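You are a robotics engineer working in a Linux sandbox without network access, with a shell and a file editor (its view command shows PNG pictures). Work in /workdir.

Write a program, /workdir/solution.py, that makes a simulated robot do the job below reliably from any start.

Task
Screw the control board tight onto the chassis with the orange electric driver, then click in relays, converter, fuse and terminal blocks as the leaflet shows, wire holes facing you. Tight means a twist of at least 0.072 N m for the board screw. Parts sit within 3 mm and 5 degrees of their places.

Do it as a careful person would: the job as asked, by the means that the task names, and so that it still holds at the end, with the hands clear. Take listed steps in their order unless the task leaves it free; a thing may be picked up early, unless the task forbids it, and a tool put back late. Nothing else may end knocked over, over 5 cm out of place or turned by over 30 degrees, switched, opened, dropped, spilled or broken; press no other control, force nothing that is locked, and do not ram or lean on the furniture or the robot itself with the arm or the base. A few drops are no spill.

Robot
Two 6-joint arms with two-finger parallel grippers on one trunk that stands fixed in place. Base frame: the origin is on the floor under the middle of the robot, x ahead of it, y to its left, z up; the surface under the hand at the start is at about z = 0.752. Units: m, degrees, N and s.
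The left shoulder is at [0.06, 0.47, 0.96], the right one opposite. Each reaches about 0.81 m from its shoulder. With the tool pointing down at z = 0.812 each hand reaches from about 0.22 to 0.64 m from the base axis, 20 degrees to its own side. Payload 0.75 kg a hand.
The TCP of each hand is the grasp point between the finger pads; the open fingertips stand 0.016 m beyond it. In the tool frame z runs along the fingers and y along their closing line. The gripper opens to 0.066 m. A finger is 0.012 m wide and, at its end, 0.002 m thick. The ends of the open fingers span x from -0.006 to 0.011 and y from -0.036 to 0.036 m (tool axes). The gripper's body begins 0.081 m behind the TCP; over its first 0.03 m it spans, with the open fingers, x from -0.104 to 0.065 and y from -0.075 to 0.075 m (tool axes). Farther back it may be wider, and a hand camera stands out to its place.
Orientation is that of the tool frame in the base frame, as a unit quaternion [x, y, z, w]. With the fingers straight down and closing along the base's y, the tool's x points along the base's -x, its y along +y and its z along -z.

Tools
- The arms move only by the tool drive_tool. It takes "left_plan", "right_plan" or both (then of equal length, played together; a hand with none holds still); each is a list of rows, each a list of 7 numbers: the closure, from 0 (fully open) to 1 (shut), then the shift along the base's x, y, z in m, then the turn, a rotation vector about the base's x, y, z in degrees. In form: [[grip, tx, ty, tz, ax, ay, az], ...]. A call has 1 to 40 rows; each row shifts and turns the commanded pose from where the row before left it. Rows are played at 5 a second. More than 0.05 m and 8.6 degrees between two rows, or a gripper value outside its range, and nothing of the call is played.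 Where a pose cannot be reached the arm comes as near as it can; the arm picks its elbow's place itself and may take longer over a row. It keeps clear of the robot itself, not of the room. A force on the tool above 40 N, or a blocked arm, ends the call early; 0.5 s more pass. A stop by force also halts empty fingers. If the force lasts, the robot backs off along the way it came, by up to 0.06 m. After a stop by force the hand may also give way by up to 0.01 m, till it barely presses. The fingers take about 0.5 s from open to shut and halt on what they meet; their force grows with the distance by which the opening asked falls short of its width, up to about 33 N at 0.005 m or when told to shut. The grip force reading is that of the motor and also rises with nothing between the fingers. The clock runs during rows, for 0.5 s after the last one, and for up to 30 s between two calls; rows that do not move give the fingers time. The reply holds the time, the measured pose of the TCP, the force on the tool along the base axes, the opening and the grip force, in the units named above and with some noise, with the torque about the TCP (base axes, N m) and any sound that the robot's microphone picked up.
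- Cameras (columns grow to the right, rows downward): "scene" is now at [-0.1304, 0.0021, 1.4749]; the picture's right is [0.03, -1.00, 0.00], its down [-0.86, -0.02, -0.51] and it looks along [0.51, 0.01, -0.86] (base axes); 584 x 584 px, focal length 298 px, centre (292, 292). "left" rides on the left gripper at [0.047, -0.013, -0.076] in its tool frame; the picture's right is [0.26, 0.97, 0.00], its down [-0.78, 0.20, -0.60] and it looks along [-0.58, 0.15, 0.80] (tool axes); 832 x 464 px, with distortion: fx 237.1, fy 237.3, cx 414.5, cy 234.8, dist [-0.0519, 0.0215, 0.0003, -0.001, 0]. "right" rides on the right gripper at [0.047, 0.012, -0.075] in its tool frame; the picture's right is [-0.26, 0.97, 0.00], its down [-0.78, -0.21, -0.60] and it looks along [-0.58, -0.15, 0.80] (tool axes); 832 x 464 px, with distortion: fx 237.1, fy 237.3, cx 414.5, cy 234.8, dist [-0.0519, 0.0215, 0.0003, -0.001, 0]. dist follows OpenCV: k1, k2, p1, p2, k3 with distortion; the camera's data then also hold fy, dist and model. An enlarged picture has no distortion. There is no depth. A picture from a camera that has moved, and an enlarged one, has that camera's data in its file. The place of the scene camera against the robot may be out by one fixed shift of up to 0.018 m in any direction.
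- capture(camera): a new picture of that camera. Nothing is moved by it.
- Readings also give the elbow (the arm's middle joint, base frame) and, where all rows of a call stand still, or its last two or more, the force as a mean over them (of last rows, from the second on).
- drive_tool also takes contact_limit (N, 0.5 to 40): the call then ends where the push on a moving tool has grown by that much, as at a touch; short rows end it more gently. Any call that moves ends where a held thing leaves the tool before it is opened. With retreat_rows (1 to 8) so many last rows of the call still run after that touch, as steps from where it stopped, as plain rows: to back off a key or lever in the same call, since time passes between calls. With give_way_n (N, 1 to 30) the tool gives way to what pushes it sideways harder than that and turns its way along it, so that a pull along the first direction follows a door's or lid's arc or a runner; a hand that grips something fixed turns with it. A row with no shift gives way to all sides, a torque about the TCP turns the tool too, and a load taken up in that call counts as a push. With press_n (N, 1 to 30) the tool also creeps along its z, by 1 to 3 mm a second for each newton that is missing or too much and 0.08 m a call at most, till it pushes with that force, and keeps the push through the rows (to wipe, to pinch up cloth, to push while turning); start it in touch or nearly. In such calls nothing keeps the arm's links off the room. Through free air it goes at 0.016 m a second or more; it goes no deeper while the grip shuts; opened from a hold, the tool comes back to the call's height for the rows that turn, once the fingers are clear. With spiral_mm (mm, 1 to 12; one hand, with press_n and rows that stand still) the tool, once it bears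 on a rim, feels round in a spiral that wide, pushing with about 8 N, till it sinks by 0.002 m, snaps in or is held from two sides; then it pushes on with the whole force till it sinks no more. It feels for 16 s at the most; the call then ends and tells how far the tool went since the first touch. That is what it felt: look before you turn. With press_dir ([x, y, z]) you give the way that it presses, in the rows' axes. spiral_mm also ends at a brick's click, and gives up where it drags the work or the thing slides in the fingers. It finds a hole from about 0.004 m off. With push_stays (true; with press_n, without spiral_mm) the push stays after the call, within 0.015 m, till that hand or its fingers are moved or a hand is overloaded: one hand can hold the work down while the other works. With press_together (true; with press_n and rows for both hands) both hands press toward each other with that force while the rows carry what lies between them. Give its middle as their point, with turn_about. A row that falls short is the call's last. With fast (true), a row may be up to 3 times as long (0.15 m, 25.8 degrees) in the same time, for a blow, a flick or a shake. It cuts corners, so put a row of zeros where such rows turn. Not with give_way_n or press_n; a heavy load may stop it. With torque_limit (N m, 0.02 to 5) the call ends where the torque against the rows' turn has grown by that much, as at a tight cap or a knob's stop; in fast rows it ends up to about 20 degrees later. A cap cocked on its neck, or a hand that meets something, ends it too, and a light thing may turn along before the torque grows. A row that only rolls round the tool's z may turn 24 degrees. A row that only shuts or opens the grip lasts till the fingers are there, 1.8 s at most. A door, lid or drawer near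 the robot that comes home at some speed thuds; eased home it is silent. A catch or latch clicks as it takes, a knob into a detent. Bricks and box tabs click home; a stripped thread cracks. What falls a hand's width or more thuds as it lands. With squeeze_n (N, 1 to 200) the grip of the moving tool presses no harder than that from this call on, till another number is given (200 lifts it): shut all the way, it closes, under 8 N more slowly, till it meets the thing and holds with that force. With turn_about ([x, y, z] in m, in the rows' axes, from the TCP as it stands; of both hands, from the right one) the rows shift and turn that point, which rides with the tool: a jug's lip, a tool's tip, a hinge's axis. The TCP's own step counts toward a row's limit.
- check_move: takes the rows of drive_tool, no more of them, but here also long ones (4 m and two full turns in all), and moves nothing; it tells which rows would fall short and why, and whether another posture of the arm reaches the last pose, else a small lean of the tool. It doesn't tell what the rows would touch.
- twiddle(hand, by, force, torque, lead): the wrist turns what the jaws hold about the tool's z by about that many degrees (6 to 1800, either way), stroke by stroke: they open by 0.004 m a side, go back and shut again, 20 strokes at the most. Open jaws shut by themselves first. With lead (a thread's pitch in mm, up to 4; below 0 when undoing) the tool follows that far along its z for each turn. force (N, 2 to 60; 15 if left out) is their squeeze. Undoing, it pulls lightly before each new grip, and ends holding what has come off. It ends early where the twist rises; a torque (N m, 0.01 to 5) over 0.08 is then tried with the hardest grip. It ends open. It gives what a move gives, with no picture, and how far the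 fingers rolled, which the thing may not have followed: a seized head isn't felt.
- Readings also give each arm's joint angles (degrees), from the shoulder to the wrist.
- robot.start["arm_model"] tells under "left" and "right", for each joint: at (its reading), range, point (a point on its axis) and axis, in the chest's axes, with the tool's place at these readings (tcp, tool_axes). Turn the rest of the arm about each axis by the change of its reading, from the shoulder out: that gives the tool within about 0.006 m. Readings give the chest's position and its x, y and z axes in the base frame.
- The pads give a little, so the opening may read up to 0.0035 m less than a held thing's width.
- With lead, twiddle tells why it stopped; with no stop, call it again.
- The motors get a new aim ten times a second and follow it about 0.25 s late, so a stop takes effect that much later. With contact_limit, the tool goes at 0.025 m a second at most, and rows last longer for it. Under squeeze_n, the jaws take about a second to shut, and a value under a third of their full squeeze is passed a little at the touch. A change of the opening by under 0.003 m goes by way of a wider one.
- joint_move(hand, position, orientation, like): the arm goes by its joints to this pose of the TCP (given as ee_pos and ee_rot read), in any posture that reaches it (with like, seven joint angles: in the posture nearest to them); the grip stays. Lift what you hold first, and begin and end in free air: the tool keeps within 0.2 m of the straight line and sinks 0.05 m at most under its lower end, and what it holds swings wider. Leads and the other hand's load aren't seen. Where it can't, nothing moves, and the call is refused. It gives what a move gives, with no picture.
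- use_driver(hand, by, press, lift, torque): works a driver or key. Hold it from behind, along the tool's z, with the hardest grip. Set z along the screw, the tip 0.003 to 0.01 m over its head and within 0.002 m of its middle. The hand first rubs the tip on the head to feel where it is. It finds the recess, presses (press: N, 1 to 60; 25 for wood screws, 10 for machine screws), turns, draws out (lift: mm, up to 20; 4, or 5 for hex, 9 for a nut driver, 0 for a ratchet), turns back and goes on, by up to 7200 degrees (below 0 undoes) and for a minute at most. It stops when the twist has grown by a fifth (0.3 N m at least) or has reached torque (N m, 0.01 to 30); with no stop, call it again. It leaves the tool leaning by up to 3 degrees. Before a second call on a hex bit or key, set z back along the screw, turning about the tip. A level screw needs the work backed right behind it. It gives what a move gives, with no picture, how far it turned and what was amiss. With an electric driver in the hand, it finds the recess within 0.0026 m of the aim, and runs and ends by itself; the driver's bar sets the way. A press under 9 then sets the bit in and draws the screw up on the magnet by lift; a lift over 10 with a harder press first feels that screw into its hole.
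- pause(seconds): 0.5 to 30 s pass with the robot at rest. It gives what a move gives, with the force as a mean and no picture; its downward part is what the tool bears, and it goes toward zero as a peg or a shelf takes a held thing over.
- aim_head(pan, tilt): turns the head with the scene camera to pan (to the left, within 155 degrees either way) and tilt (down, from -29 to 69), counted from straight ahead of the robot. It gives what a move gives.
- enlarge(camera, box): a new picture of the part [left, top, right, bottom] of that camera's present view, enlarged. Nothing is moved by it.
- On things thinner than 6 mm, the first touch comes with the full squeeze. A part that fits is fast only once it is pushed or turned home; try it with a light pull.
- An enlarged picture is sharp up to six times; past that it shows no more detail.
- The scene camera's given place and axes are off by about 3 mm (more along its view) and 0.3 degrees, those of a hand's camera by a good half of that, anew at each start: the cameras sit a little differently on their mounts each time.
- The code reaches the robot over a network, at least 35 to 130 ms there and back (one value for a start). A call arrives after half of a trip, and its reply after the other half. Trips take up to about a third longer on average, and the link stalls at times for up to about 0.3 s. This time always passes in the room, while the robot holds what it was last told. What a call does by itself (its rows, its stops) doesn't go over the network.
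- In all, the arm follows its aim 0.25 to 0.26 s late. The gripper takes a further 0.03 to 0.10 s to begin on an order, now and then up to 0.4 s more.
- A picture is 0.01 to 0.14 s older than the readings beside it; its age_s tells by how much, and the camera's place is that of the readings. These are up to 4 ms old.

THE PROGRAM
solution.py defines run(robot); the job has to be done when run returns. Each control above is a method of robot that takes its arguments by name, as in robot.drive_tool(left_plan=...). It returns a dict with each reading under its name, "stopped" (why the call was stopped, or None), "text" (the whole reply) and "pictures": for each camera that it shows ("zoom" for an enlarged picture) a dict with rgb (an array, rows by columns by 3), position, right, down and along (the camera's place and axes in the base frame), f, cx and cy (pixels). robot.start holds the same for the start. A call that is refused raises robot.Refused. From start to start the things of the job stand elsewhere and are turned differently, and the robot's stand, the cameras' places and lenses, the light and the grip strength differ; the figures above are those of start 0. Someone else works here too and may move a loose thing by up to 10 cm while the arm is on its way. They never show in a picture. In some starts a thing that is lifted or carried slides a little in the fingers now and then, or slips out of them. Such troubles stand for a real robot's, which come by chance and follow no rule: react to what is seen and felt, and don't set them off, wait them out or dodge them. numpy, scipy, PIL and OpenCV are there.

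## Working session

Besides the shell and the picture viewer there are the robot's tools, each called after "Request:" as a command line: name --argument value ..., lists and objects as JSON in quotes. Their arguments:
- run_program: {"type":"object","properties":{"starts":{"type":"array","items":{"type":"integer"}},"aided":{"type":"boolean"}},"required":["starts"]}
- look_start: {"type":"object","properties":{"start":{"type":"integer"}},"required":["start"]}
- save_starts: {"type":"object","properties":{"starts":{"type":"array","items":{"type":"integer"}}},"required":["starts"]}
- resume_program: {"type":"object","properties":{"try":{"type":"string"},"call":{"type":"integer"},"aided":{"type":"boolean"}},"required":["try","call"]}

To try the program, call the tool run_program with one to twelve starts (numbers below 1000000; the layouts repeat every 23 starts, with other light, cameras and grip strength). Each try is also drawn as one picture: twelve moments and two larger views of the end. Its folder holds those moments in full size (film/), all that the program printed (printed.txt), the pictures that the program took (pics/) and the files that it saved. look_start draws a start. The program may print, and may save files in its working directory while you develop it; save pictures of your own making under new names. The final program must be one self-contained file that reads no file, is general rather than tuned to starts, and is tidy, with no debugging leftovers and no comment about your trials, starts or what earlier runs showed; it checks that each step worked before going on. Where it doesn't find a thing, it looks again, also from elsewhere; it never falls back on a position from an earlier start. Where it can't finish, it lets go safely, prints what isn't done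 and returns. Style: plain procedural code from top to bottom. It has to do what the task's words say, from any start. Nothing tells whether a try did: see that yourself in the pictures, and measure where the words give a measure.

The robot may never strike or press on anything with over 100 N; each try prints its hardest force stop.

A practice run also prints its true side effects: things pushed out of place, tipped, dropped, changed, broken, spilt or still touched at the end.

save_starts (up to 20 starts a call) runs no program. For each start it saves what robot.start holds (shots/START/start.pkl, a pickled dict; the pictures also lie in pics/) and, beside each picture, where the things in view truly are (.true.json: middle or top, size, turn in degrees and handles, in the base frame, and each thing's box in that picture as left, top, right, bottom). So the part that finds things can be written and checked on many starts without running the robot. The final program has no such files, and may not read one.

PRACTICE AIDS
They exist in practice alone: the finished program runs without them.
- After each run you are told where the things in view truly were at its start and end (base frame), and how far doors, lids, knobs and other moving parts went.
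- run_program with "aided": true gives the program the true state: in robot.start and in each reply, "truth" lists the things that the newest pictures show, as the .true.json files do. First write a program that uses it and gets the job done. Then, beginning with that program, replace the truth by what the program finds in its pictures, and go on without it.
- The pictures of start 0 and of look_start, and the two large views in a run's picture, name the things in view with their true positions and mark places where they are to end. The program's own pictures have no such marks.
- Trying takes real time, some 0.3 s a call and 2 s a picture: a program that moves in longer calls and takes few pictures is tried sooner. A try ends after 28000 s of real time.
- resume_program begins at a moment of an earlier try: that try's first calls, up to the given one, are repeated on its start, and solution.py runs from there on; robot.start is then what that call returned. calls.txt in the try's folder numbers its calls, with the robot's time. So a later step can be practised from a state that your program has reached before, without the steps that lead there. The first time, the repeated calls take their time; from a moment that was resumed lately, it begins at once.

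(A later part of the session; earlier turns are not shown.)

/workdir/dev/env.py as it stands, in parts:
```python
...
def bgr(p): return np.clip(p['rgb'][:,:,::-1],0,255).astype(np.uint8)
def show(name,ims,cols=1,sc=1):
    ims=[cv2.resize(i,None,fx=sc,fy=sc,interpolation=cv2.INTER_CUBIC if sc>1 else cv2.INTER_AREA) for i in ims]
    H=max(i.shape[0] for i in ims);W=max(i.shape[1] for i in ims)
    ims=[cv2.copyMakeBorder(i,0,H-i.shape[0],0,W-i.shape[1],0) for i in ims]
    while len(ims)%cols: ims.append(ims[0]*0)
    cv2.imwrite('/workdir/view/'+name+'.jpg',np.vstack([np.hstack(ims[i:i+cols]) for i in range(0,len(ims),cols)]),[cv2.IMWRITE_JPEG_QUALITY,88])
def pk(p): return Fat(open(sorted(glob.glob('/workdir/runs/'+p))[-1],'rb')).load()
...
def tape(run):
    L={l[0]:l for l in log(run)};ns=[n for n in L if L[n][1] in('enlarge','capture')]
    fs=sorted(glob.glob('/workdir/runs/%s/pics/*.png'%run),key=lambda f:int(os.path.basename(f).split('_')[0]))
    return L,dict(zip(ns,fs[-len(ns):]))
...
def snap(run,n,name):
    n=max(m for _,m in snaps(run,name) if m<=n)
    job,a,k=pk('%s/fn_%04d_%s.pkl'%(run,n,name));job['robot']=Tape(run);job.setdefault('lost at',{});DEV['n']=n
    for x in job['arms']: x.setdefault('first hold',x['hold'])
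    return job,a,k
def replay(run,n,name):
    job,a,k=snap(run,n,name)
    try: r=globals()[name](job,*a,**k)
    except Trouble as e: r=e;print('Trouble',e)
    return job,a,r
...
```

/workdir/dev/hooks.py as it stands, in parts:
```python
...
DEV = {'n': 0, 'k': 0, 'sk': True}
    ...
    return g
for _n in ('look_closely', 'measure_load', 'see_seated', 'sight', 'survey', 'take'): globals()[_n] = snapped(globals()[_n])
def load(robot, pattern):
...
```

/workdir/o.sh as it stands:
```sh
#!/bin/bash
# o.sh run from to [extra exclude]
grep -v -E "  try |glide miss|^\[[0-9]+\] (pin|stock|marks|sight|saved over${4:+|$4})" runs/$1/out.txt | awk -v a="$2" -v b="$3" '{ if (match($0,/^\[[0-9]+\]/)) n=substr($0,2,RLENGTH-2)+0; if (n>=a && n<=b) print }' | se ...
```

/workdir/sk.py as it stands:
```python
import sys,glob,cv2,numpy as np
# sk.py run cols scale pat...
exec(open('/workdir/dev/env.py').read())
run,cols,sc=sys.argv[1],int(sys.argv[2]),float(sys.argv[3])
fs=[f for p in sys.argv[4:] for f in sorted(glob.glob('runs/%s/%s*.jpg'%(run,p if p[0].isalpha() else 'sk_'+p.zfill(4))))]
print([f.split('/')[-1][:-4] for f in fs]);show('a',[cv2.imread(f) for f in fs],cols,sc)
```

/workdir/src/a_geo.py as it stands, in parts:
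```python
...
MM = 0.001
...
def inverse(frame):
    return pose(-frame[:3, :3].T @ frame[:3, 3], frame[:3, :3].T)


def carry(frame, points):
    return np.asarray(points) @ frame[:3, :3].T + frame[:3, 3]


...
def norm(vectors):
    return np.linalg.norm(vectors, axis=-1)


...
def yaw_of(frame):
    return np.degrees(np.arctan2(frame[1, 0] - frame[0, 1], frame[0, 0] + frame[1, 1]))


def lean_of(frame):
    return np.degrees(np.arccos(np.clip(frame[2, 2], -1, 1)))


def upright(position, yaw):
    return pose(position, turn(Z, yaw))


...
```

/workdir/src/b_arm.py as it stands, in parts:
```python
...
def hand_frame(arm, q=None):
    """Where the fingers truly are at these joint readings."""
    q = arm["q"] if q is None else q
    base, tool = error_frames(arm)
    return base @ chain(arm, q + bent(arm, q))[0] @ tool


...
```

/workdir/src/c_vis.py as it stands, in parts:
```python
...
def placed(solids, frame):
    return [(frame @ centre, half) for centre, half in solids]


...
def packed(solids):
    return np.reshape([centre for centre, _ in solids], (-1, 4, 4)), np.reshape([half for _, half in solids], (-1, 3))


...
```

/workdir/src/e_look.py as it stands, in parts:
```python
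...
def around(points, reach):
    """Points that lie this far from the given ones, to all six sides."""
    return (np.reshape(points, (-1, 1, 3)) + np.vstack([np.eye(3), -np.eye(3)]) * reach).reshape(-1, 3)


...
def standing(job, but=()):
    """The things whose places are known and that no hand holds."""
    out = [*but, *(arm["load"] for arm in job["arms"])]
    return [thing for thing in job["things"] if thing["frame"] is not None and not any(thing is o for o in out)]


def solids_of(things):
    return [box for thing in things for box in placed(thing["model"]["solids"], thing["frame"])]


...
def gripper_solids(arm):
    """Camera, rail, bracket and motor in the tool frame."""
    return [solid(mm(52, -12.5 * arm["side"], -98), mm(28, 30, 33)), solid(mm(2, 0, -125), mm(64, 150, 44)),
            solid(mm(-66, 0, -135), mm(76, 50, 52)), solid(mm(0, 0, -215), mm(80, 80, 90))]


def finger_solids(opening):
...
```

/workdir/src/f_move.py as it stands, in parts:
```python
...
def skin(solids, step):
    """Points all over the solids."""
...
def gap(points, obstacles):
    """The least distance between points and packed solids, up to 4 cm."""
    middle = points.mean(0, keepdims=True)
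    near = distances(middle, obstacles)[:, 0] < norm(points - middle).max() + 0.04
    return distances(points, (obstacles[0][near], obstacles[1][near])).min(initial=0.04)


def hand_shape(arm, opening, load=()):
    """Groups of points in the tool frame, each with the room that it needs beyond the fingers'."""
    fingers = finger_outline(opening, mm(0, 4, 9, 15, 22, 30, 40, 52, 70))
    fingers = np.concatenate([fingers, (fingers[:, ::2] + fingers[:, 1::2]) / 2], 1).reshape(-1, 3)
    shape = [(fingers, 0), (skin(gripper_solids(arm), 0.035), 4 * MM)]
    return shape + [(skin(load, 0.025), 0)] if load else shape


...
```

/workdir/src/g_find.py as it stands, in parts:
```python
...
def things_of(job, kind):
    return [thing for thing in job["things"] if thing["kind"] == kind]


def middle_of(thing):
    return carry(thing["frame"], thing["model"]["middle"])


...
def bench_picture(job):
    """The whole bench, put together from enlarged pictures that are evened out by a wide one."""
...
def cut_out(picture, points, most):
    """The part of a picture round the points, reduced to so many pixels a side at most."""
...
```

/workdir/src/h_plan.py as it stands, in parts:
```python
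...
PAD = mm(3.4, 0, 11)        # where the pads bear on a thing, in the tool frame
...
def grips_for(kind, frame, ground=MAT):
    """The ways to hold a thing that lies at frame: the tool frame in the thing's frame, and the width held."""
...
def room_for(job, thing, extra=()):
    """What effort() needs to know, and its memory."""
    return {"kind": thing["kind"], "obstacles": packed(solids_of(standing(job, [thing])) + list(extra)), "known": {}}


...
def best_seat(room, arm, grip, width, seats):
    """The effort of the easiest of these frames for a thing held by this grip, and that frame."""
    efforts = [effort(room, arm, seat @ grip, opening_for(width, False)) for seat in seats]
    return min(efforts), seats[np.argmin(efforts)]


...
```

```bash
cd /workdir && cat > /tmp/t.py <<'E'
exec(open('/workdir/dev/env.py').read())
job,_=pk('032_start126/job_0468_step13.pkl');giver,taker=job['arms'];driver=giver['load']
g=inverse(giver['hold']);print(carry(g,PAD)*1000,g[:3,2],180-lean_of(g))
home=driver['home'];seats=[upright(carry(home, Z * 0.05) - Z * 0.05, yaw_of(home) + yaw) for yaw in (0, 7, -7, 14, -14)]
room=room_for(job,driver)
for grip,w in grips_for('driver',np.eye(4)):
    c=best_seat(room,taker,grip,w,seats)[0]
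    if c<100:
        out=[]
        for op,m in ((0.066,5),(0.066,0),(0.042,0)):
            solids=placed(gripper_solids(giver)+finger_solids(op),g)
            ob=packed([(a,b+m*MM) for a,b in solids])
            out.append([round(1000*(gap(carry(grip,p),ob)-r),1) for p,r in hand_shape(taker,0.066)])
        print(carry(grip,PAD)*1000,grip[:3,2],round(c,1),np.array(out).ravel())
E
python3 /tmp/t.py; sed -n '/^def finger_outline/,/^MODELS/p' src/d_models.py; sed -n '/^def arm_solids/,/^def load/p' src/e_look.py
```

```text
[  0.3   -0.1  138.25] [-0.65 -0.02 -0.76] 40.35582214710087
[  0.   0. 135.] [ 0.71  0.   -0.71] 0.4 [ -7.9 -27.   -2.9 -22.    0.3 -22. ]
[  0.   0. 135.] [ 0.82  0.   -0.57] 0.7 [ -7.4 -10.5  -2.4  -5.5   0.3  -5.5]
[  0.   0. 135.] [ 0.91  0.   -0.42] 0.8 [-7.8  9.2 -2.8 15.9  0.9 15.9]
[  0.   0. 135.] [ 0.97  0.   -0.26] 0.7 [-7.5 34.  -2.5 36.   1.  36. ]
[  0.   0. 135.] [ 1.    0.   -0.09] 0.9 [-7.6 36.  -2.6 36.   0.7 36. ]
[  0.   0. 135.] [1.   0.   0.09] 1.1 [-7.9 36.  -2.9 36.   0.6 36. ]
[  0.   0. 165.] [ 0.71  0.   -0.71] 0.3 [ -7.3 -13.9  -2.3  -8.9  -6.   -8.9]
[  0.   0. 165.] [ 0.82  0.   -0.57] 0.7 [-7.3  1.9 -2.3  6.9 -6.7  6.9]
[  0.   0. 165.] [ 0.91  0.   -0.42] 0.9 [-7.2 18.1 -2.2 24.7 -6.8 24.7]
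[  0.   0. 165.] [ 0.97  0.   -0.26] 0.8 [-7.1 33.4 -2.1 36.  -5.8 36. ]
[  0.   0. 165.] [ 1.    0.   -0.09] 0.9 [-7.1 36.  -2.1 36.  -4.7 36. ]
[  0.   0. 165.] [1.   0.   0.09] 1.1 [-7.2 36.  -2.2 36.  -4.9 36. ]
[  0.   0. 195.] [ 0.71  0.   -0.71] 0.3 [-3.   7.1  2.6 12.1  2.  12.1]
[  0.   0. 195.] [ 0.82  0.   -0.57] 0.6 [-3.  18.9  2.6 24.1  2.2 24.1]
[  0.   0. 195.] [ 0.91  0.   -0.42] 1.0 [-3.6 29.6  1.9 36.   1.3 36. ]
[  0.   0. 195.] [ 0.97  0.   -0.26] 0.8 [-3.6 36.   1.7 36.   0.8 36. ]
[  0.   0. 195.] [ 1.    0.   -0.09] 0.9 [-3.5 36.   1.6 36.   0.5 36. ]
[  0.   0. 195.] [1.   0.   0.09] 1.1 [-3.5 36.   1.5 36.   0.4 36. ]
[  0.   0. 195.] [ 0.    0.71 -0.71] 0.4 [-18.9  -7.5 -13.9  -2.5 -13.9  -2.5]
[  0.   0. 195.] [ 0.    0.82 -0.57] 2.2 [-23.3  -7.4 -18.3  -2.4 -18.3  -2.4]
def finger_outline(opening, back):
    """The four long edges of both fingers, at these distances from the tips: [finger, edge, distance, xyz]."""
    tips = np.array([[-1.4, -0.1, 15.7], [8.2, -0.1, 15.7], [-1.4, 2.8, 15.7], [8.2, 2.8, 15.7]]) * MM
    slopes = np.array([[-0.348, 0.095, -1], [0.28, 0.095, -1], [-0.3, 0.403, -1], [0.213, 0.403, -1]])
    finger = tips[:, None] + slopes[:, None] * np.asarray(back)[:, None] + Y * opening / 2
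    return np.array([finger, finger * [1, -1, 1]])


def finger_model(opening):
    edges = []
    for finger in finger_outline(opening, mm(0, 32)):
        edges += [line_edge(*finger[0], X, -Z, -Z, "black", 16), line_edge(*finger[3], -X, -Z, -Z, "black", 16),
                  line_edge(finger[0, 0] + X * MM, finger[1, 0] - X * MM, -Z, -Z, -Z, "black", 6)]
    return {"edges": np.vstack(edges)}


# In the order in which they are looked for.
MODELS = {"chassis": chassis_model(), "holder": holder_model(), "driver": driver_model(), "leaflet": leaflet_model(),
def arm_solids(arm, q=None):
    q = arm["q"] if q is None else q
    return placed(gripper_solids(arm) + finger_solids(arm["opening"]), hand_frame(arm, q)) + link_solids(arm, q)


def other_arm(job, arm):
    return job["arms"][arm is job["arms"][0]]


def hand_doubt(arm):
    """Standard deviations of the hand's true frame."""
    slope = error_slope(arm)
    return np.sqrt(np.diag(slope @ arm["doubt"] @ slope.T) + spread(0.7, 0.2) ** 2)


def landmarks(job, loose=False, but=()):
    """The edges of the chassis and of what sits on it, as one model; if asked, also of the loose board and parts."""
    marks = [thing for thing in standing(job, but) if thing["kind"] == "chassis"
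             or thing["kind"] in ("board", *PARTS) and (loose or thing["seat"])]
    return {"edges": np.vstack([moved_edges(thing["model"]["edges"], thing["frame"]) for thing in marks]),
            "solids": blockers_for(job)}


def blockers_for(job, but=()):
    """All that may hide something from a camera."""
    solids = solids_of(standing(job, but))
    for arm in job["arms"]:
        solids += [] if any(arm["load"] is thing for thing in but) else load_solids(arm)
    return solids


def sight(job, arm):
    """Learn where the hand truly is from the known things in its camera; tells whether that worked."""
    picture = hand_picture(job, arm)
    hand, doubt, world = hand_frame(arm), hand_doubt(arm), landmarks(job)

    def refined(start):
        return fit([picture], world, start["frame"], spread(10, 3), (4, 3), (), hand[:3, 3])

    found = refined(fit([picture], world, np.eye(4), 2 * doubt, (12, 8, 6, 5), (), hand[:3, 3]))
    if found["share"] < 0.65 or doubt[3:].max() > np.radians(0.5):
        doubt = np.maximum(doubt, spread(4, 0.8))
        other = refined(search([picture], landmarks(job, True), np.eye(4), doubt, (), hand[:3, 3], 5))
        note("sight again", found["hits"], other["hits"])  # DEV
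        found = other if other["hits"] > found["hits"] else found
    good = found["hits"] > 40 and found["share"] > 0.5
    good = good and learn_error(arm, inverse(found["frame"]) @ hand, found["covariance"])
    note("sight", arm["name"], found["hits"], found["share"], good, twist_between(hand, inverse(found["frame"]) @ hand) / spread(1, 1), twist_between(hand, hand_frame(arm))[:3] * 1000)  # DEV
    sketch(job, picture, world, found["frame"])  # DEV
    return good


def pinned(job, pictures, point):
    """The pictures with their frames corrected by the known things that they show round a point, without those in
    which that fails. The chassis has some play in its fixture, so over the seated board only that counts."""
    board, good = things_of(job, "board")[0], []
    over_board = board["seat"] and norm(point[:2] - board["frame"][:2, 3]) < 0.15
    world = landmarks(job, but=things_of(job, "chassis") if over_board else ())
    for picture in pictures:
        found = fit([picture], world, np.eye(4), spread(0.7, 0.15), (8, 5, 3, 3), (), point)
        if found["share"] < 0.6:
            other = search([picture], world, np.eye(4), spread(2, 0.4), (), point)
            found = other if other["hits"] > 1.2 * found["hits"] else found
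        note("pin", found["hits"], found["share"], twist_between(np.eye(4), found["frame"], point) / spread(1, 1))  # DEV
        if found["hits"] > 25 and found["share"] > 0.45:
            good.append(dict(picture, frame=inverse(found["frame"]) @ picture["frame"]))
        elif found["shown"] < 120:
            good.append(picture)
    return good or pictures


def learn_mount(arm, pictures):
    """Find where the camera truly sits on the hand from the fingers in its pictures."""
    views = [dict(picture, frame=arm["given mount"], free=picture["whole"]) for picture in pictures]
    found = fit(views, finger_model(arm["opening"]), np.eye(4), spread(1.5, 0.12), (14, 10, 8, 6, 4, 3))
    note("mount", arm["name"], found["hits"], found["share"], twist_between(np.eye(4), found["frame"]) / spread(1, 1))  # DEV
    if found["share"] > 0.4:
        arm["mount"] = inverse(found["frame"]) @ arm["given mount"]
    return found["share"] > 0.4
```

```bash
cd /workdir && ./o.sh 032_start117 210 275 | head -80
```

```text
[210] ring 1.63 -1.36 True
[210] ring 1.03 -1.23 True
[210] ring 1.57 -1.48 True
[210] saved step08 t=281 cpu=53
[210] STEP 8 set a screw at (-63, -100)
[210] plan screw [0.4 -0.28 0.75] right cost 2.42 pitch 14.5 width 0.009 skew 0 stop None
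[214] close screw 53 77 1.1 [0.99 -3.79 0.09 -0. -0.05 -0.03]
[214] other 1.05 [0.97 -3.87 0. 0. -0. -0.84]
[214] other 1.08 [0.97 -3.82 0. 0. -0.01 -0.41]
[216] near 86 0.589 0.623 [0.07 -0.26 -1.63 0.02 -0.08 -0.99]
[218] settle miss [-0.14 -1.07 -1.29 -0.29 0.05 -0.26] [-2.9 -1.5 1.1]
[219] settle miss [-0.15 -0.11 -0.8 0.06 0.16 0.03] [0.3 0.9 -2.2]
[220] push 0.3 [-0.36 -0.28 -0.21 0.05 0.01 -0.06] [2. 0. 4.7]
[221] opening 8 9 [-0.52 -0.98 -0.7 0.06 0.12 0.06]
[228] load 70 0.693 [1.06 -0.07 -0.46 -0.15 -0.4 0.41] tip [1.01 0.06 -0.35]
[230] settle miss [-0.34 0.72 0.14 0.26 -0.06 0.17] [0.3 0.3 1.5]
[231] push 1.2 [0.5 0.85 0.91 0.28 0.03 -0. ] [-2.8 -2.3 2.8]
[231] dab 0 [0. 0.] [0.5 0.89 -0.62]
[233] push 1.2 [-0.12 -0.09 -0.48 0.08 -0.16 0.06] [-1.7 -2.2 1. ]
[233] dab 1 [-0.22 -0.4 ] [-0.32 -0.46 -1.94]
[234] push 1.5 [-0.03 -0.11 -0.47 0.05 -0.01 -0.02] [-2.8 -2.2 5. ]
[234] deeper [-0.19 -0.34 -4.47]
[235] push 0.5 [1.21 0.4 4.88 0.4 0.55 -0.26] [-6.1 -9.6 12.9]
[236] push 0.5 [1.72 0.92 5.29 0.51 0.52 -0.38] [-6. -9.7 14.7]
[241] load 69 0.711 [0.76 0.1 -1.05 -0.43 2.06 0.75] tip [1.02 0.36 -1.63]
[243] push 1.2 [0.24 0.98 1.76 0.46 0.07 -0.01] [-1.4 -1.3 2.9]
[243] dab 0 [0. 0.] [0.23 1.05 0.2 ]
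[245] push 1.2 [1.65 1.25 1.73 0.4 -0.19 -0.24] [-1.8 -1.1 3.7]
[245] dab 1 [-0.1 -0.47] [1.55 0.76 0.25]
[249] load 70 0.729 [-0.6 -0.02 0.08 -0.15 -1.51 0.55] tip [-0.77 0.16 0.53]
[251] push 1.2 [0.47 -0.01 -0.8 -0.03 -0.07 -0.15] [-1. 0. 2.1]
[251] dab 2 [-0.8 -1.01] [-0.34 -1.07 -2.28]
[252] push 1.5 [0.33 -0.37 0.68 0.12 0.1 -0.16] [-3.4 -3.5 5.1]
[252] deeper [0.13 -0.93 -3.36]
[253] push 0.5 [0.67 -0. 5.68 0.28 0.18 -0.18] [-6.9 -10.1 13.3]
[254] push 0.5 [2.3 1.82 8.18 1.05 0.26 -0.26] [-6.6 -9. 15.5]
[259] load 72 0.706 [-0.38 0.02 1.63 -0.32 10.9 1.04] tip [0.56 0.35 -1.56]
[261] settle miss [4.52 5.31 15.19 1.95 -1.01 -0.06] [0.7 2.4 21.7]
[262] settle miss [4.16 5.37 14.6 1.83 -1.36 0.01] [4.1 6.2 31.9]
 # 263 drive_tool {'stopped': 'stopped in row 1 (right hand): the force on the tool passed its limit at 42 N (the readings are from after the stop); the commanded pose is now the measured one', 'stopp
[263] out of step right [41.48 48.72 104.38 -53.94 -66.25 17.77] [40.95 52.54 106.55 -55.43 -64.05 17.44]
While trying to set a screw at (-63, -100): the right arm was stopped on its way
[264] saved trouble t=349 cpu=60
[267] load 33 0.805 [-0.23 -0.17 -1.16 -0.04 0.66 0.74] tip [-0.18 0.05 -1.36]
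[273] load 26 0.433 [-0.31 -0.04 1.08 -0.01 -1.54 0.08] tip [-0.42 -0.02 1.53]
[274] push 0.8 [-2.38 -1.9 1.25 -0.34 0.45 0.11] [-4.6 -4. 12.7]
```

```bash
cd /workdir && cat > /tmp/t.py <<'E'
exec(open('/workdir/dev/env.py').read())
run='032_start117'
L=tape(run)[0]
job,a,k=snap(run,241,'measure_load');arm=job['arms'][1]
print('hold',carry(inverse(arm['hold']),PAD)*1000,180-lean_of(inverse(arm['hold'])))
for n in (233,234,235,236,253,254,261,262):
    q=np.delete(L[n][3]['right_joint angles'],2)*arm['signs'];h=hand_frame(arm,q)
    print(n,q,h[:3,3],h[:3,2],h[:3,0],L[n][3]['right_contact_force'],L[n][3]['right_ft_torque'])
    for t in standing(job,[arm['load']]):
        ob=packed(solids_of([t]));g=[gap(carry(h,p),ob) for p,r in hand_shape(arm,0.008)]
        if min(g)<0.015: print('   ',t['kind'],np.array(g)*1000)
print(gripper_solids(arm))
E
python3 /tmp/t.py; sed -n '/^def finger_solids/,/^def arm_solids/p' src/e_look.py; python3 sk.py 032_start117 3 0.6 0241 0259
```

```text
hold [-0.91  0.08 17.66] 67.22643366372027
233 [ 42.7  45.1 105.3 -61.5 -52.6  26.8] [ 0.37 -0.01  0.79] [-0.    0.92 -0.39] [ 0.02 -0.39 -0.92] [-1.7, -2.2, 1.0] [-0.05, 0.02, 0.01]
    chassis [ 8.69 40.  ]
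    board [ 8.33 40.  ]
    orange terminal block [35.49  8.15]
234 [ 42.6  45.5 105.1 -61.3 -52.7  26.7] [ 0.37 -0.01  0.79] [-0.    0.92 -0.38] [ 0.01 -0.38 -0.92] [-2.8, -2.2, 5.0] [-0.54, 0.01, -0.08]
    bench [36.73 14.2 ]
    chassis [ 6.47 40.  ]
    board [ 6.12 40.  ]
    terminal tray [40.   13.33]
    orange terminal block [33.75  8.32]
235 [ 42.5  45.7 104.8 -61.3 -53.   27.4] [ 0.37 -0.01  0.79] [-0.    0.93 -0.38] [ 0.   -0.38 -0.93] [-6.1, -9.6, 12.9] [-1.55, 0.29, -0.08]
    bench [37.31 14.44]
    chassis [ 7.02 40.  ]
    board [ 6.65 40.  ]
    terminal tray [40.   13.77]
    orange terminal block [34.45  9.25]
236 [ 42.6  45.7 104.7 -61.1 -53.   27.3] [ 0.37 -0.01  0.79] [ 0.    0.93 -0.38] [ 0.   -0.38 -0.93] [-6.0, -9.7, 14.7] [-1.67, 0.26, 0.11]
    bench [38.05 14.9 ]
    chassis [ 7.76 40.  ]
    board [ 7.4 40. ]
    terminal tray [40.   14.89]
    orange terminal block [35.58 10.22]
253 [ 42.8  45.6 105.2 -59.7 -53.3  24.4] [ 0.37 -0.01  0.79] [ 0.01  0.93 -0.37] [ 0.04 -0.37 -0.93] [-6.9, -10.1, 13.3] [-1.71, 0.24, 0.04]
    bench [38.95 14.35]
    chassis [ 8.73 39.65]
    board [ 8.32 40.  ]
    orange terminal block [35.84 11.1 ]
254 [ 42.7  45.8 104.9 -59.4 -53.9  24.5] [ 0.37 -0.01  0.79] [ 0.01  0.93 -0.36] [ 0.03 -0.36 -0.93] [-6.6, -9.0, 15.5] [-1.78, 0.28, 0.09]
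    chassis [10.5  38.07]
    board [10.16 40.  ]
    orange terminal block [37.47 11.37]
261 [ 41.5  48.9 104.3 -54.  -66.3  17.4] [ 0.38 -0.01  0.81] [ 0.01  0.99 -0.17] [ 0.07 -0.17 -0.98] [0.7, 2.4, 21.7] [-1.68, 0.17, 0.08]
    orange terminal block [40.   4.4]
262 [ 41.5  48.9 104.3 -54.  -66.2  17. ] [ 0.38 -0.01  0.81] [ 0.01  0.99 -0.17] [ 0.08 -0.17 -0.98] [4.1, 6.2, 31.9] [-2.53, 0.11, 0.24]
    orange terminal block [40.    4.22]
[(array([[ 1.  ,  0.  ,  0.  ,  0.05],
       [ 0.  ,  1.  ,  0.  ,  0.01],
       [ 0.  ,  0.  ,  1.  , -0.08],
       [ 0.  ,  0.  ,  0.  ,  1.  ]]), array([0.01, 0.01, 0.02])), (array([[ 1. ,  0. ,  0. ,  0. ],
       [ 0. ,  1. ,  0. ,  0. ],
       [ 0. ,  0. ,  1. , -0.1],
       [ 0. ,  0. ,  0. ,  1. ]]), array([0.03, 0.07, 0.02])), (array([[ 1.  ,  0.  ,  0.  , -0.07],
       [ 0.  ,  1.  ,  0.  ,  0.  ],
       [ 0.  ,  0.  ,  1.  , -0.11],
       [ 0.  ,  0.  ,  0.  ,  1.  ]]), array([0.04, 0.03, 0.03])), (array([[ 1.  ,  0.  ,  0.  ,  0.  ],
       [ 0.  ,  1.  ,  0.  ,  0.  ],
       [ 0.  ,  0.  ,  1.  , -0.17],
       [ 0.  ,  0.  ,  0.  ,  1.  ]]), array([0.04, 0.04, 0.04]))]
def finger_solids(opening):
    solids = []
    for near, far in ((0, 10), (10, 24), (24, 45), (45, 70)):
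        for finger in finger_outline(opening, mm(near, far)).reshape(2, -1, 3):
            low, high = finger.min(0) - Z * 0.027 * (far == 70), finger.max(0)
            solids.append((pose((low + high) / 2), (high - low) / 2))
    return solids


def link_solids(arm, q):
    points = chain(arm, q)[2]
    solids = []
    for start, end in ((points[1], points[2]), (points[2], points[3])):
        along, across = unit(end - start), turn(Z, q[0])[:, 1]
        solids.append((pose((start + end) / 2, np.c_[np.cross(across, along), across, along]), mm(40, 45, 175)))
    return solids


def arm_solids(arm, q=None):
['sk_0241_101', 'sk_0241_102', 'sk_0241_103', 'sk_0259_108', 'sk_0259_109', 'sk_0259_110']
```

View /workdir/view/a.jpg

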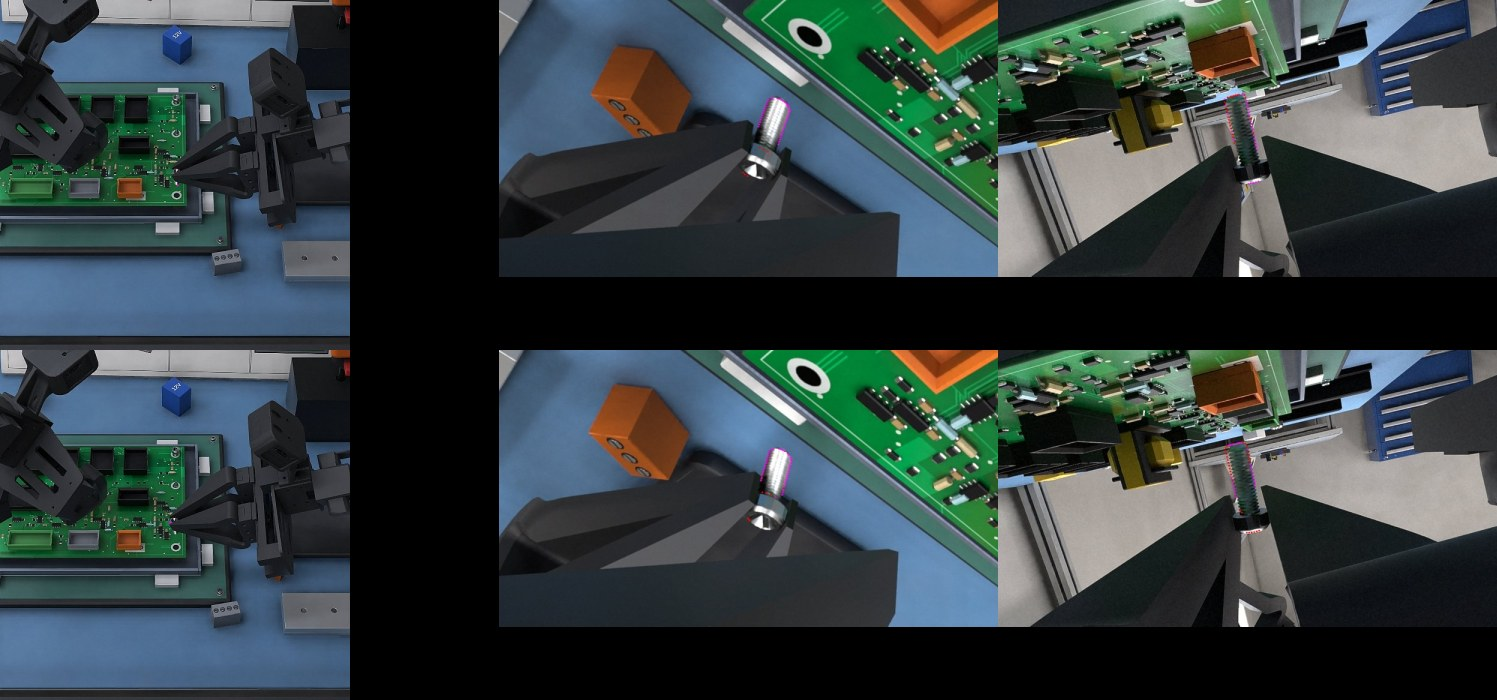

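```bash
cd /workdir && grep -n -A8 "^def gripper_solids" src/*.py; cat > /tmp/t.py <<'E'
exec(open('/workdir/dev/env.py').read())
run='032_start117'
L=tape(run)[0]
job,a,k=snap(run,241,'measure_load');arm=job['arms'][1]
t=things_of(job,'orange terminal block')[0];print(middle_of(t)*1000,yaw_of(t['frame']),things_of(job,'chassis')[0]['frame'][:3,3]*1000)
for n in (233,234,235,236,253,254,261,262):
    q=np.delete(L[n][3]['right_joint angles'],2)*arm['signs'];h=hand_frame(arm,q)
    print(n,[ (t['kind'],[round(1000*gap(carry(h,skin([s],0.004)),packed(solids_of([t]))),1).item() for s in gripper_solids(arm)]) for t in standing(job) if t['kind'] in('bench','orange terminal block','terminal tray','chassis')])
E
python3 /tmp/t.py; ./o.sh 032_start117 274 345 | cut -c1-150
```

```text
src/e_look.py:106:def gripper_solids(arm):
src/e_look.py-107-    """Camera, rail, bracket and motor in the tool frame."""
src/e_look.py-108-    return [solid(mm(52, -12.5 * arm["side"], -98), mm(28, 30, 33)), solid(mm(2, 0, -125), mm(64, 150, 44)),
src/e_look.py-109-            solid(mm(-66, 0, -135), mm(76, 50, 52)), solid(mm(0, 0, -215), mm(80, 80, 90))]
src/e_look.py-110-
src/e_look.py-111-
src/e_look.py-112-def finger_solids(opening):
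src/e_look.py-113-    solids = []
src/e_look.py-114-    for near, far in ((0, 10), (10, 24), (24, 45), (45, 70)):
[ 364.43 -109.64  751.  ] 55.639184172560114 [434.39  97.27 752.  ]
233 [('bench', [16.4, 40.0, 40.0, 40.0]), ('chassis', [40.0, 40.0, 40.0, 40.0]), ('terminal tray', [14.1, 40.0, 40.0, 40.0]), ('orange terminal block', [-2.5, 30.3, 40.0, 40.0])]
234 [('bench', [14.2, 40.0, 40.0, 40.0]), ('chassis', [39.7, 40.0, 40.0, 40.0]), ('terminal tray', [11.7, 40.0, 40.0, 40.0]), ('orange terminal block', [-4.4, 28.1, 40.0, 40.0])]
235 [('bench', [14.4, 40.0, 40.0, 40.0]), ('chassis', [39.0, 40.0, 40.0, 40.0]), ('terminal tray', [11.7, 40.0, 40.0, 40.0]), ('orange terminal block', [-4.2, 28.1, 40.0, 40.0])]
236 [('bench', [14.9, 40.0, 40.0, 40.0]), ('chassis', [38.2, 40.0, 40.0, 40.0]), ('terminal tray', [12.5, 40.0, 40.0, 40.0]), ('orange terminal block', [-3.7, 28.6, 40.0, 40.0])]
253 [('bench', [14.4, 40.0, 40.0, 40.0]), ('chassis', [37.7, 40.0, 40.0, 40.0]), ('terminal tray', [12.8, 40.0, 40.0, 40.0]), ('orange terminal block', [-3.1, 28.5, 40.0, 40.0])]
254 [('bench', [15.1, 40.0, 40.0, 40.0]), ('chassis', [36.5, 40.0, 40.0, 40.0]), ('terminal tray', [13.6, 40.0, 40.0, 40.0]), ('orange terminal block', [-2.6, 29.1, 40.0, 40.0])]
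261 [('bench', [16.6, 40.0, 40.0, 40.0]), ('chassis', [27.0, 40.0, 40.0, 40.0]), ('terminal tray', [15.4, 40.0, 40.0, 40.0]), ('orange terminal block', [-1.8, 29.7, 40.0, 35.7])]
262 [('bench', [16.3, 40.0, 40.0, 40.0]), ('chassis', [27.1, 40.0, 40.0, 40.0]), ('terminal tray', [15.3, 40.0, 40.0, 40.0]), ('orange terminal block', [-2.0, 29.4, 40.0, 35.5])]
[274] push 0.8 [-2.38 -1.9 1.25 -0.34 0.45 0.11] [-4.6 -4. 12.7]
[289] found screw [589.44 458.72 748. ] 32.4 82 15 0.714 0.877
[293] close screw 25 53 0.831 [-0.19 0.76 0.01 -0.01 -0.01 5.21]
[293] other 0.919 [5.83 8.17 0. -0. -0. -127.24]
[305] found screw [582.17 454.04 756. ] 0.442 0.00969 12 0.545 0.874
[309] close screw 17 44 0.827 [5.19 4.18 0.57 -0.03 -0. 0.06]
[309] other 0.813 [5.55 4.44 0. -0. 0.01 -0.48]
[330] found screw [325.61 -113.02 752. ] 0.000605 0.000857 8 0.4 0.976
[334] close screw 10 34 0.599 [-2.48 -2.46 -0.23 0.01 -0.01 0. ]
[334] other 0.896 [-6.49 0.07 4. 1.86 81.98 -2.14]
[334] other 0.949 [-4.69 2.47 -8. 116.41 3.42 -133.9 ]
[340] found screw [682.67 212.74 744. ] 173 82 14 0.5 1.24
[344] close screw 26 53 1.06 [-4.13 2.72 -0.4 -0.02 -0.09 -2.39]
[344] other 1.11 [-5.67 3.27 -0. -0.01 -0. -167.54]
[344] other 1.16 [-3.7 3.23 -0. 0. -0. -166.85]
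While trying to set a screw at (-63, -100): no hand can get at the screw
[344] saved trouble t=424 cpu=74
```

```bash
cd /workdir && cat > /tmp/t.py <<'E'
exec(open('/workdir/dev/env.py').read())
run='032_start117'
L=tape(run)[0]
for n in (264,267,273,274,275,276,277,289,344,606):
    print(n,L[n][1],L[n][3].get('right_opening'),L[n][3].get('right_ee_pos'),[(t['centre'],t['tilt']) for t in L[n][3].get('truth',[]) if t['name']=='board screw' and t['centre'][2]!=.77])
import re
M=[]
for f in glob.glob('/workdir/runs/03[012]*/out.txt'):
    for l in open(f):
        m=re.match(r'\[(\d+)\] (glide|settle) miss \[(.*?)\] \[(.*?)\]',l)
        if m: v=np.array(m[3].split(),float);M.append((norm(v[:3]),f.split('/')[-2],m[1],m[2],v[:3],m[4]))
M.sort(key=lambda m:-m[0]);print(len(M))
for m in M[:22]: print(*m[1:])
E
python3 /tmp/t.py;  python3 sk.py 032_start117 3 0.7 0273 0344; head -12 src/a_geo.py
```

```text
264 pause 0.008 [0.3615, -0.006, 0.8226] [([0.373, 0.007, 0.802], 6)]
267 enlarge None None [([0.373, 0.007, 0.826], 6)]
273 enlarge None None [([0.325, -0.295, 0.758], 79)]
274 drive_tool 0.008 [0.3338, -0.2846, 0.7558] [([0.325, -0.294, 0.744], 86)]
275 drive_tool 0.0205 [0.3356, -0.2868, 0.7556] [([0.325, -0.294, 0.743], 81)]
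276 drive_tool 0.0208 [0.3339, -0.2841, 0.8112] [([0.325, -0.294, 0.743], 81)]
277 drive_tool 0.0208 [0.335, -0.2831, 0.8123] [([0.325, -0.294, 0.743], 81)]
289 enlarge None None [([0.325, -0.294, 0.743], 81)]
344 enlarge None None [([0.325, -0.294, 0.743], 81)]
606 enlarge None None [([0.325, -0.294, 0.743], 81)]
4683
032_start126 472 glide [-2.2  -3.04 31.43] -1.2 -0.6  4.9
032_start117 261 settle [ 4.52  5.31 15.19]  0.7  2.4 21.7
032_start117 260 glide [ 4.66  4.95 15.24] -0.3  0.6 14.7
032_start118 400 glide [ -0.03   0.05 -16.56]  2.8  3.6 -7.7
031_start91 345 glide [ -1.32   0.02 -16.27]  1.9  2.5 -9.2
032_start121 281 glide [ -1.94   1.17 -16.1 ]   2.7   1.2 -10.5
032_start125 375 glide [ -0.46   0.65 -16.23]  3.9  4.1 -7.8
032_start117 262 settle [ 4.16  5.37 14.6 ]  4.1  6.2 31.9
031_start95 317 glide [ -0.89  -0.38 -15.9 ]  1.8  2.9 -9.5
030_start87 349 glide [ -2.32  -0.11 -15.71]   0.2   2.4 -10.3
031_start91 374 glide [ -0.62   0.15 -15.75]  1.6  1.2 -7.8
032_start126 333 glide [ -3.69  -0.62 -15.29]  0.4  1.1 -8.3
032_start121 315 glide [ -1.81   0.91 -15.57]  1.2  2.7 -9.6
032_start119 337 glide [ -4.41  -0.53 -14.89]  0.1  2.7 -9.5
032_start118 307 glide [ -0.52  -0.33 -15.4 ]   2.6   1.2 -10.8
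030_start85 381 glide [ -0.38   0.03 -15.37]  3.2  6.5 -8.6
030_start85 402 glide [  0.06  -0.4  -15.12]   1.7   4.1 -10.3
032_start120 391 glide [ -0.69   0.45 -14.9 ]  3.1  3.8 -6.5
030_start85 431 glide [ -0.29  -0.8  -14.6 ]  3.9  4.8 -8.1
030_start75 418 glide [ -0.37   0.16 -14.53]  2.4  2.6 -7.4
032_start124 365 glide [ -1.5    1.92 -14.21]  2.1 -1.4 -4.2
032_start125 313 glide [ -1.43   0.49 -13.32]   1.8   1.3 -12.3
['sk_0273_114', 'sk_0273_115', 'sk_0344_135', 'sk_0344_136']
import cv2
import numpy as np
from scipy.spatial.transform import Rotation

cv2.setNumThreads(1)

MM = 0.001
X, Y, Z = np.eye(3)


# ------------------------------------------------------------------ poses (4 x 4 matrices)
```

View /workdir/view/a.jpg

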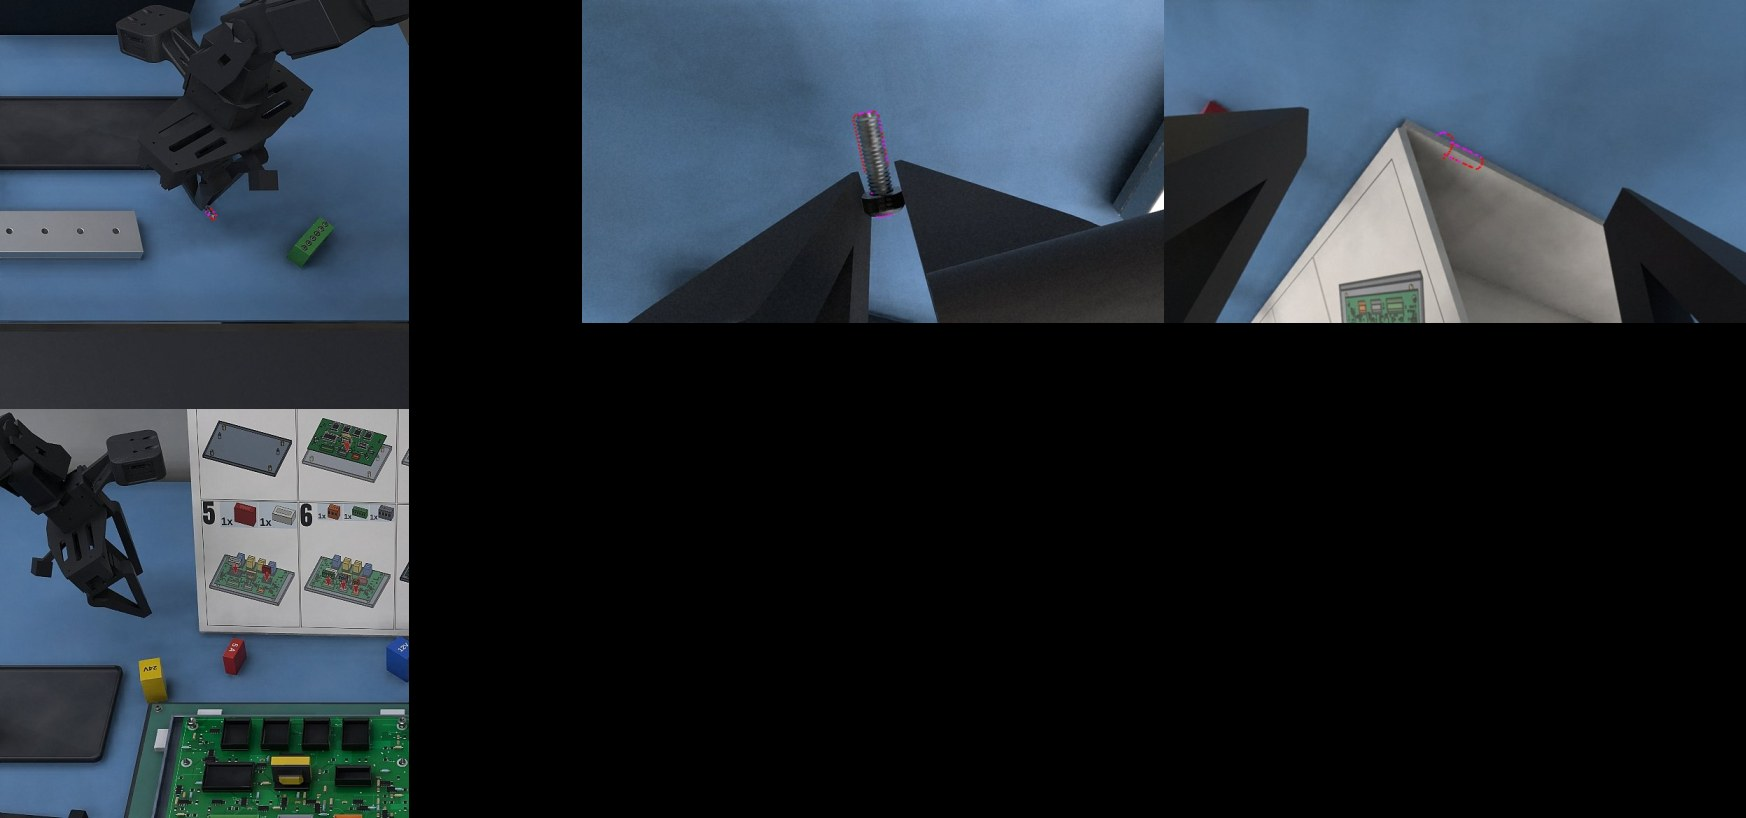

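```bash
cd /workdir && grep -E "^\[(289|46[4-9])\]" runs/032_start117/out.txt | grep -v "glide\|sight" | grep -E "screw|other" | cut -c1-130 | head -24; cat > /tmp/t.py <<'E'
exec(open('/workdir/dev/env.py').read())
run='032_start117'
job,a,k=snap(run,289,'survey');L=tape(run)[0]
while L[DEV['n']+1][1]!='capture': DEV['n']+=1
p=bench_picture(job);spot=np.array([.331,-.297,.744])
c=cut_out(p,around(spot,0.03),400);ims=[cv2.resize(bgr(c),None,fx=3,fy=3,interpolation=cv2.INTER_CUBIC)]
DEV['sk']=[];replay(run,467,'look_closely')
show('a',ims+[cv2.resize(i,None,fx=.9,fy=.9) for i in DEV['sk']],3)
E
python3 /tmp/t.py
```

```text
[289] stock screw plate 76 90 1.14
[289] stock screw 13 26 0.729
[289]   try screw [ 0.33 -0.29  0.75] 15 0.5 0.742
[289]   try screw [0.6  0.42 0.75] 6 0.75 0.603
[289]   try screw [ 0.38 -0.17  0.75] 8 0.571 0.65
[289]   try screw [ 0.23 -0.34  0.75] 1 1 0.293
[289]   try screw [0.47 0.42 0.75] 8 0.615 0.613
[289]   try screw [0.47 0.34 0.75] 9 0.692 0.632
[289]   try screw [0.47 0.36 0.75] 10 0.714 0.667
[289]   try screw [0.47 0.38 0.75] 7 0.538 0.541
[289]   try screw [ 0.23 -0.3   0.75] 0 0 0.15
[289]   try screw [0.47 0.46 0.75] 7 0.636 0.575
[289]   try screw [0.59 0.45 0.75] 15 0.714 0.877
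[289]   try screw [ 0.38 -0.13  0.75] 8 0.8 0.68
[289]   try screw [0.48 0.29 0.75] 7 0.7 0.585
[289] found screw [589.44 458.72 748.  ] 32.4 82 15 0.714 0.877
[464]   try screw [ 0.33 -0.3   0.75] 15 0.833 1.02
[464]   try screw [ 0.38 -0.28  0.75] 3 0.3 0.347
[464]   try screw [ 0.42 -0.12  0.75] 3 1 0.483
[464]   try screw [ 0.46 -0.25  0.75] 2 0.5 0.35
[464]   try screw [ 0.38 -0.26  0.75] 4 0.667 0.552
[464] found screw [ 332.37 -297.51  752.  ] -0.0807 0.00811 15 0.833 1.02
[468] close screw 22 53 0.72 [-3.04 -0.15 -0.42  0.04  0.02 -0.39]
[468]   other 0.941 [ -0.05  -0.2   -8.   -21.96  79.9   25.4 ]
[468] close screw 22 53 0.72 [-3.04 -0.15 -0.42  0.04  0.02 -0.39]
[468]   other 0.941 [ -0.05  -0.2   -8.   -21.96  79.9   25.4 ]
[468]   other 0.956 [  0.06  -0.58  -8.   -24.64  79.34  28.48]
Trouble the screw isn't where it was seen
```

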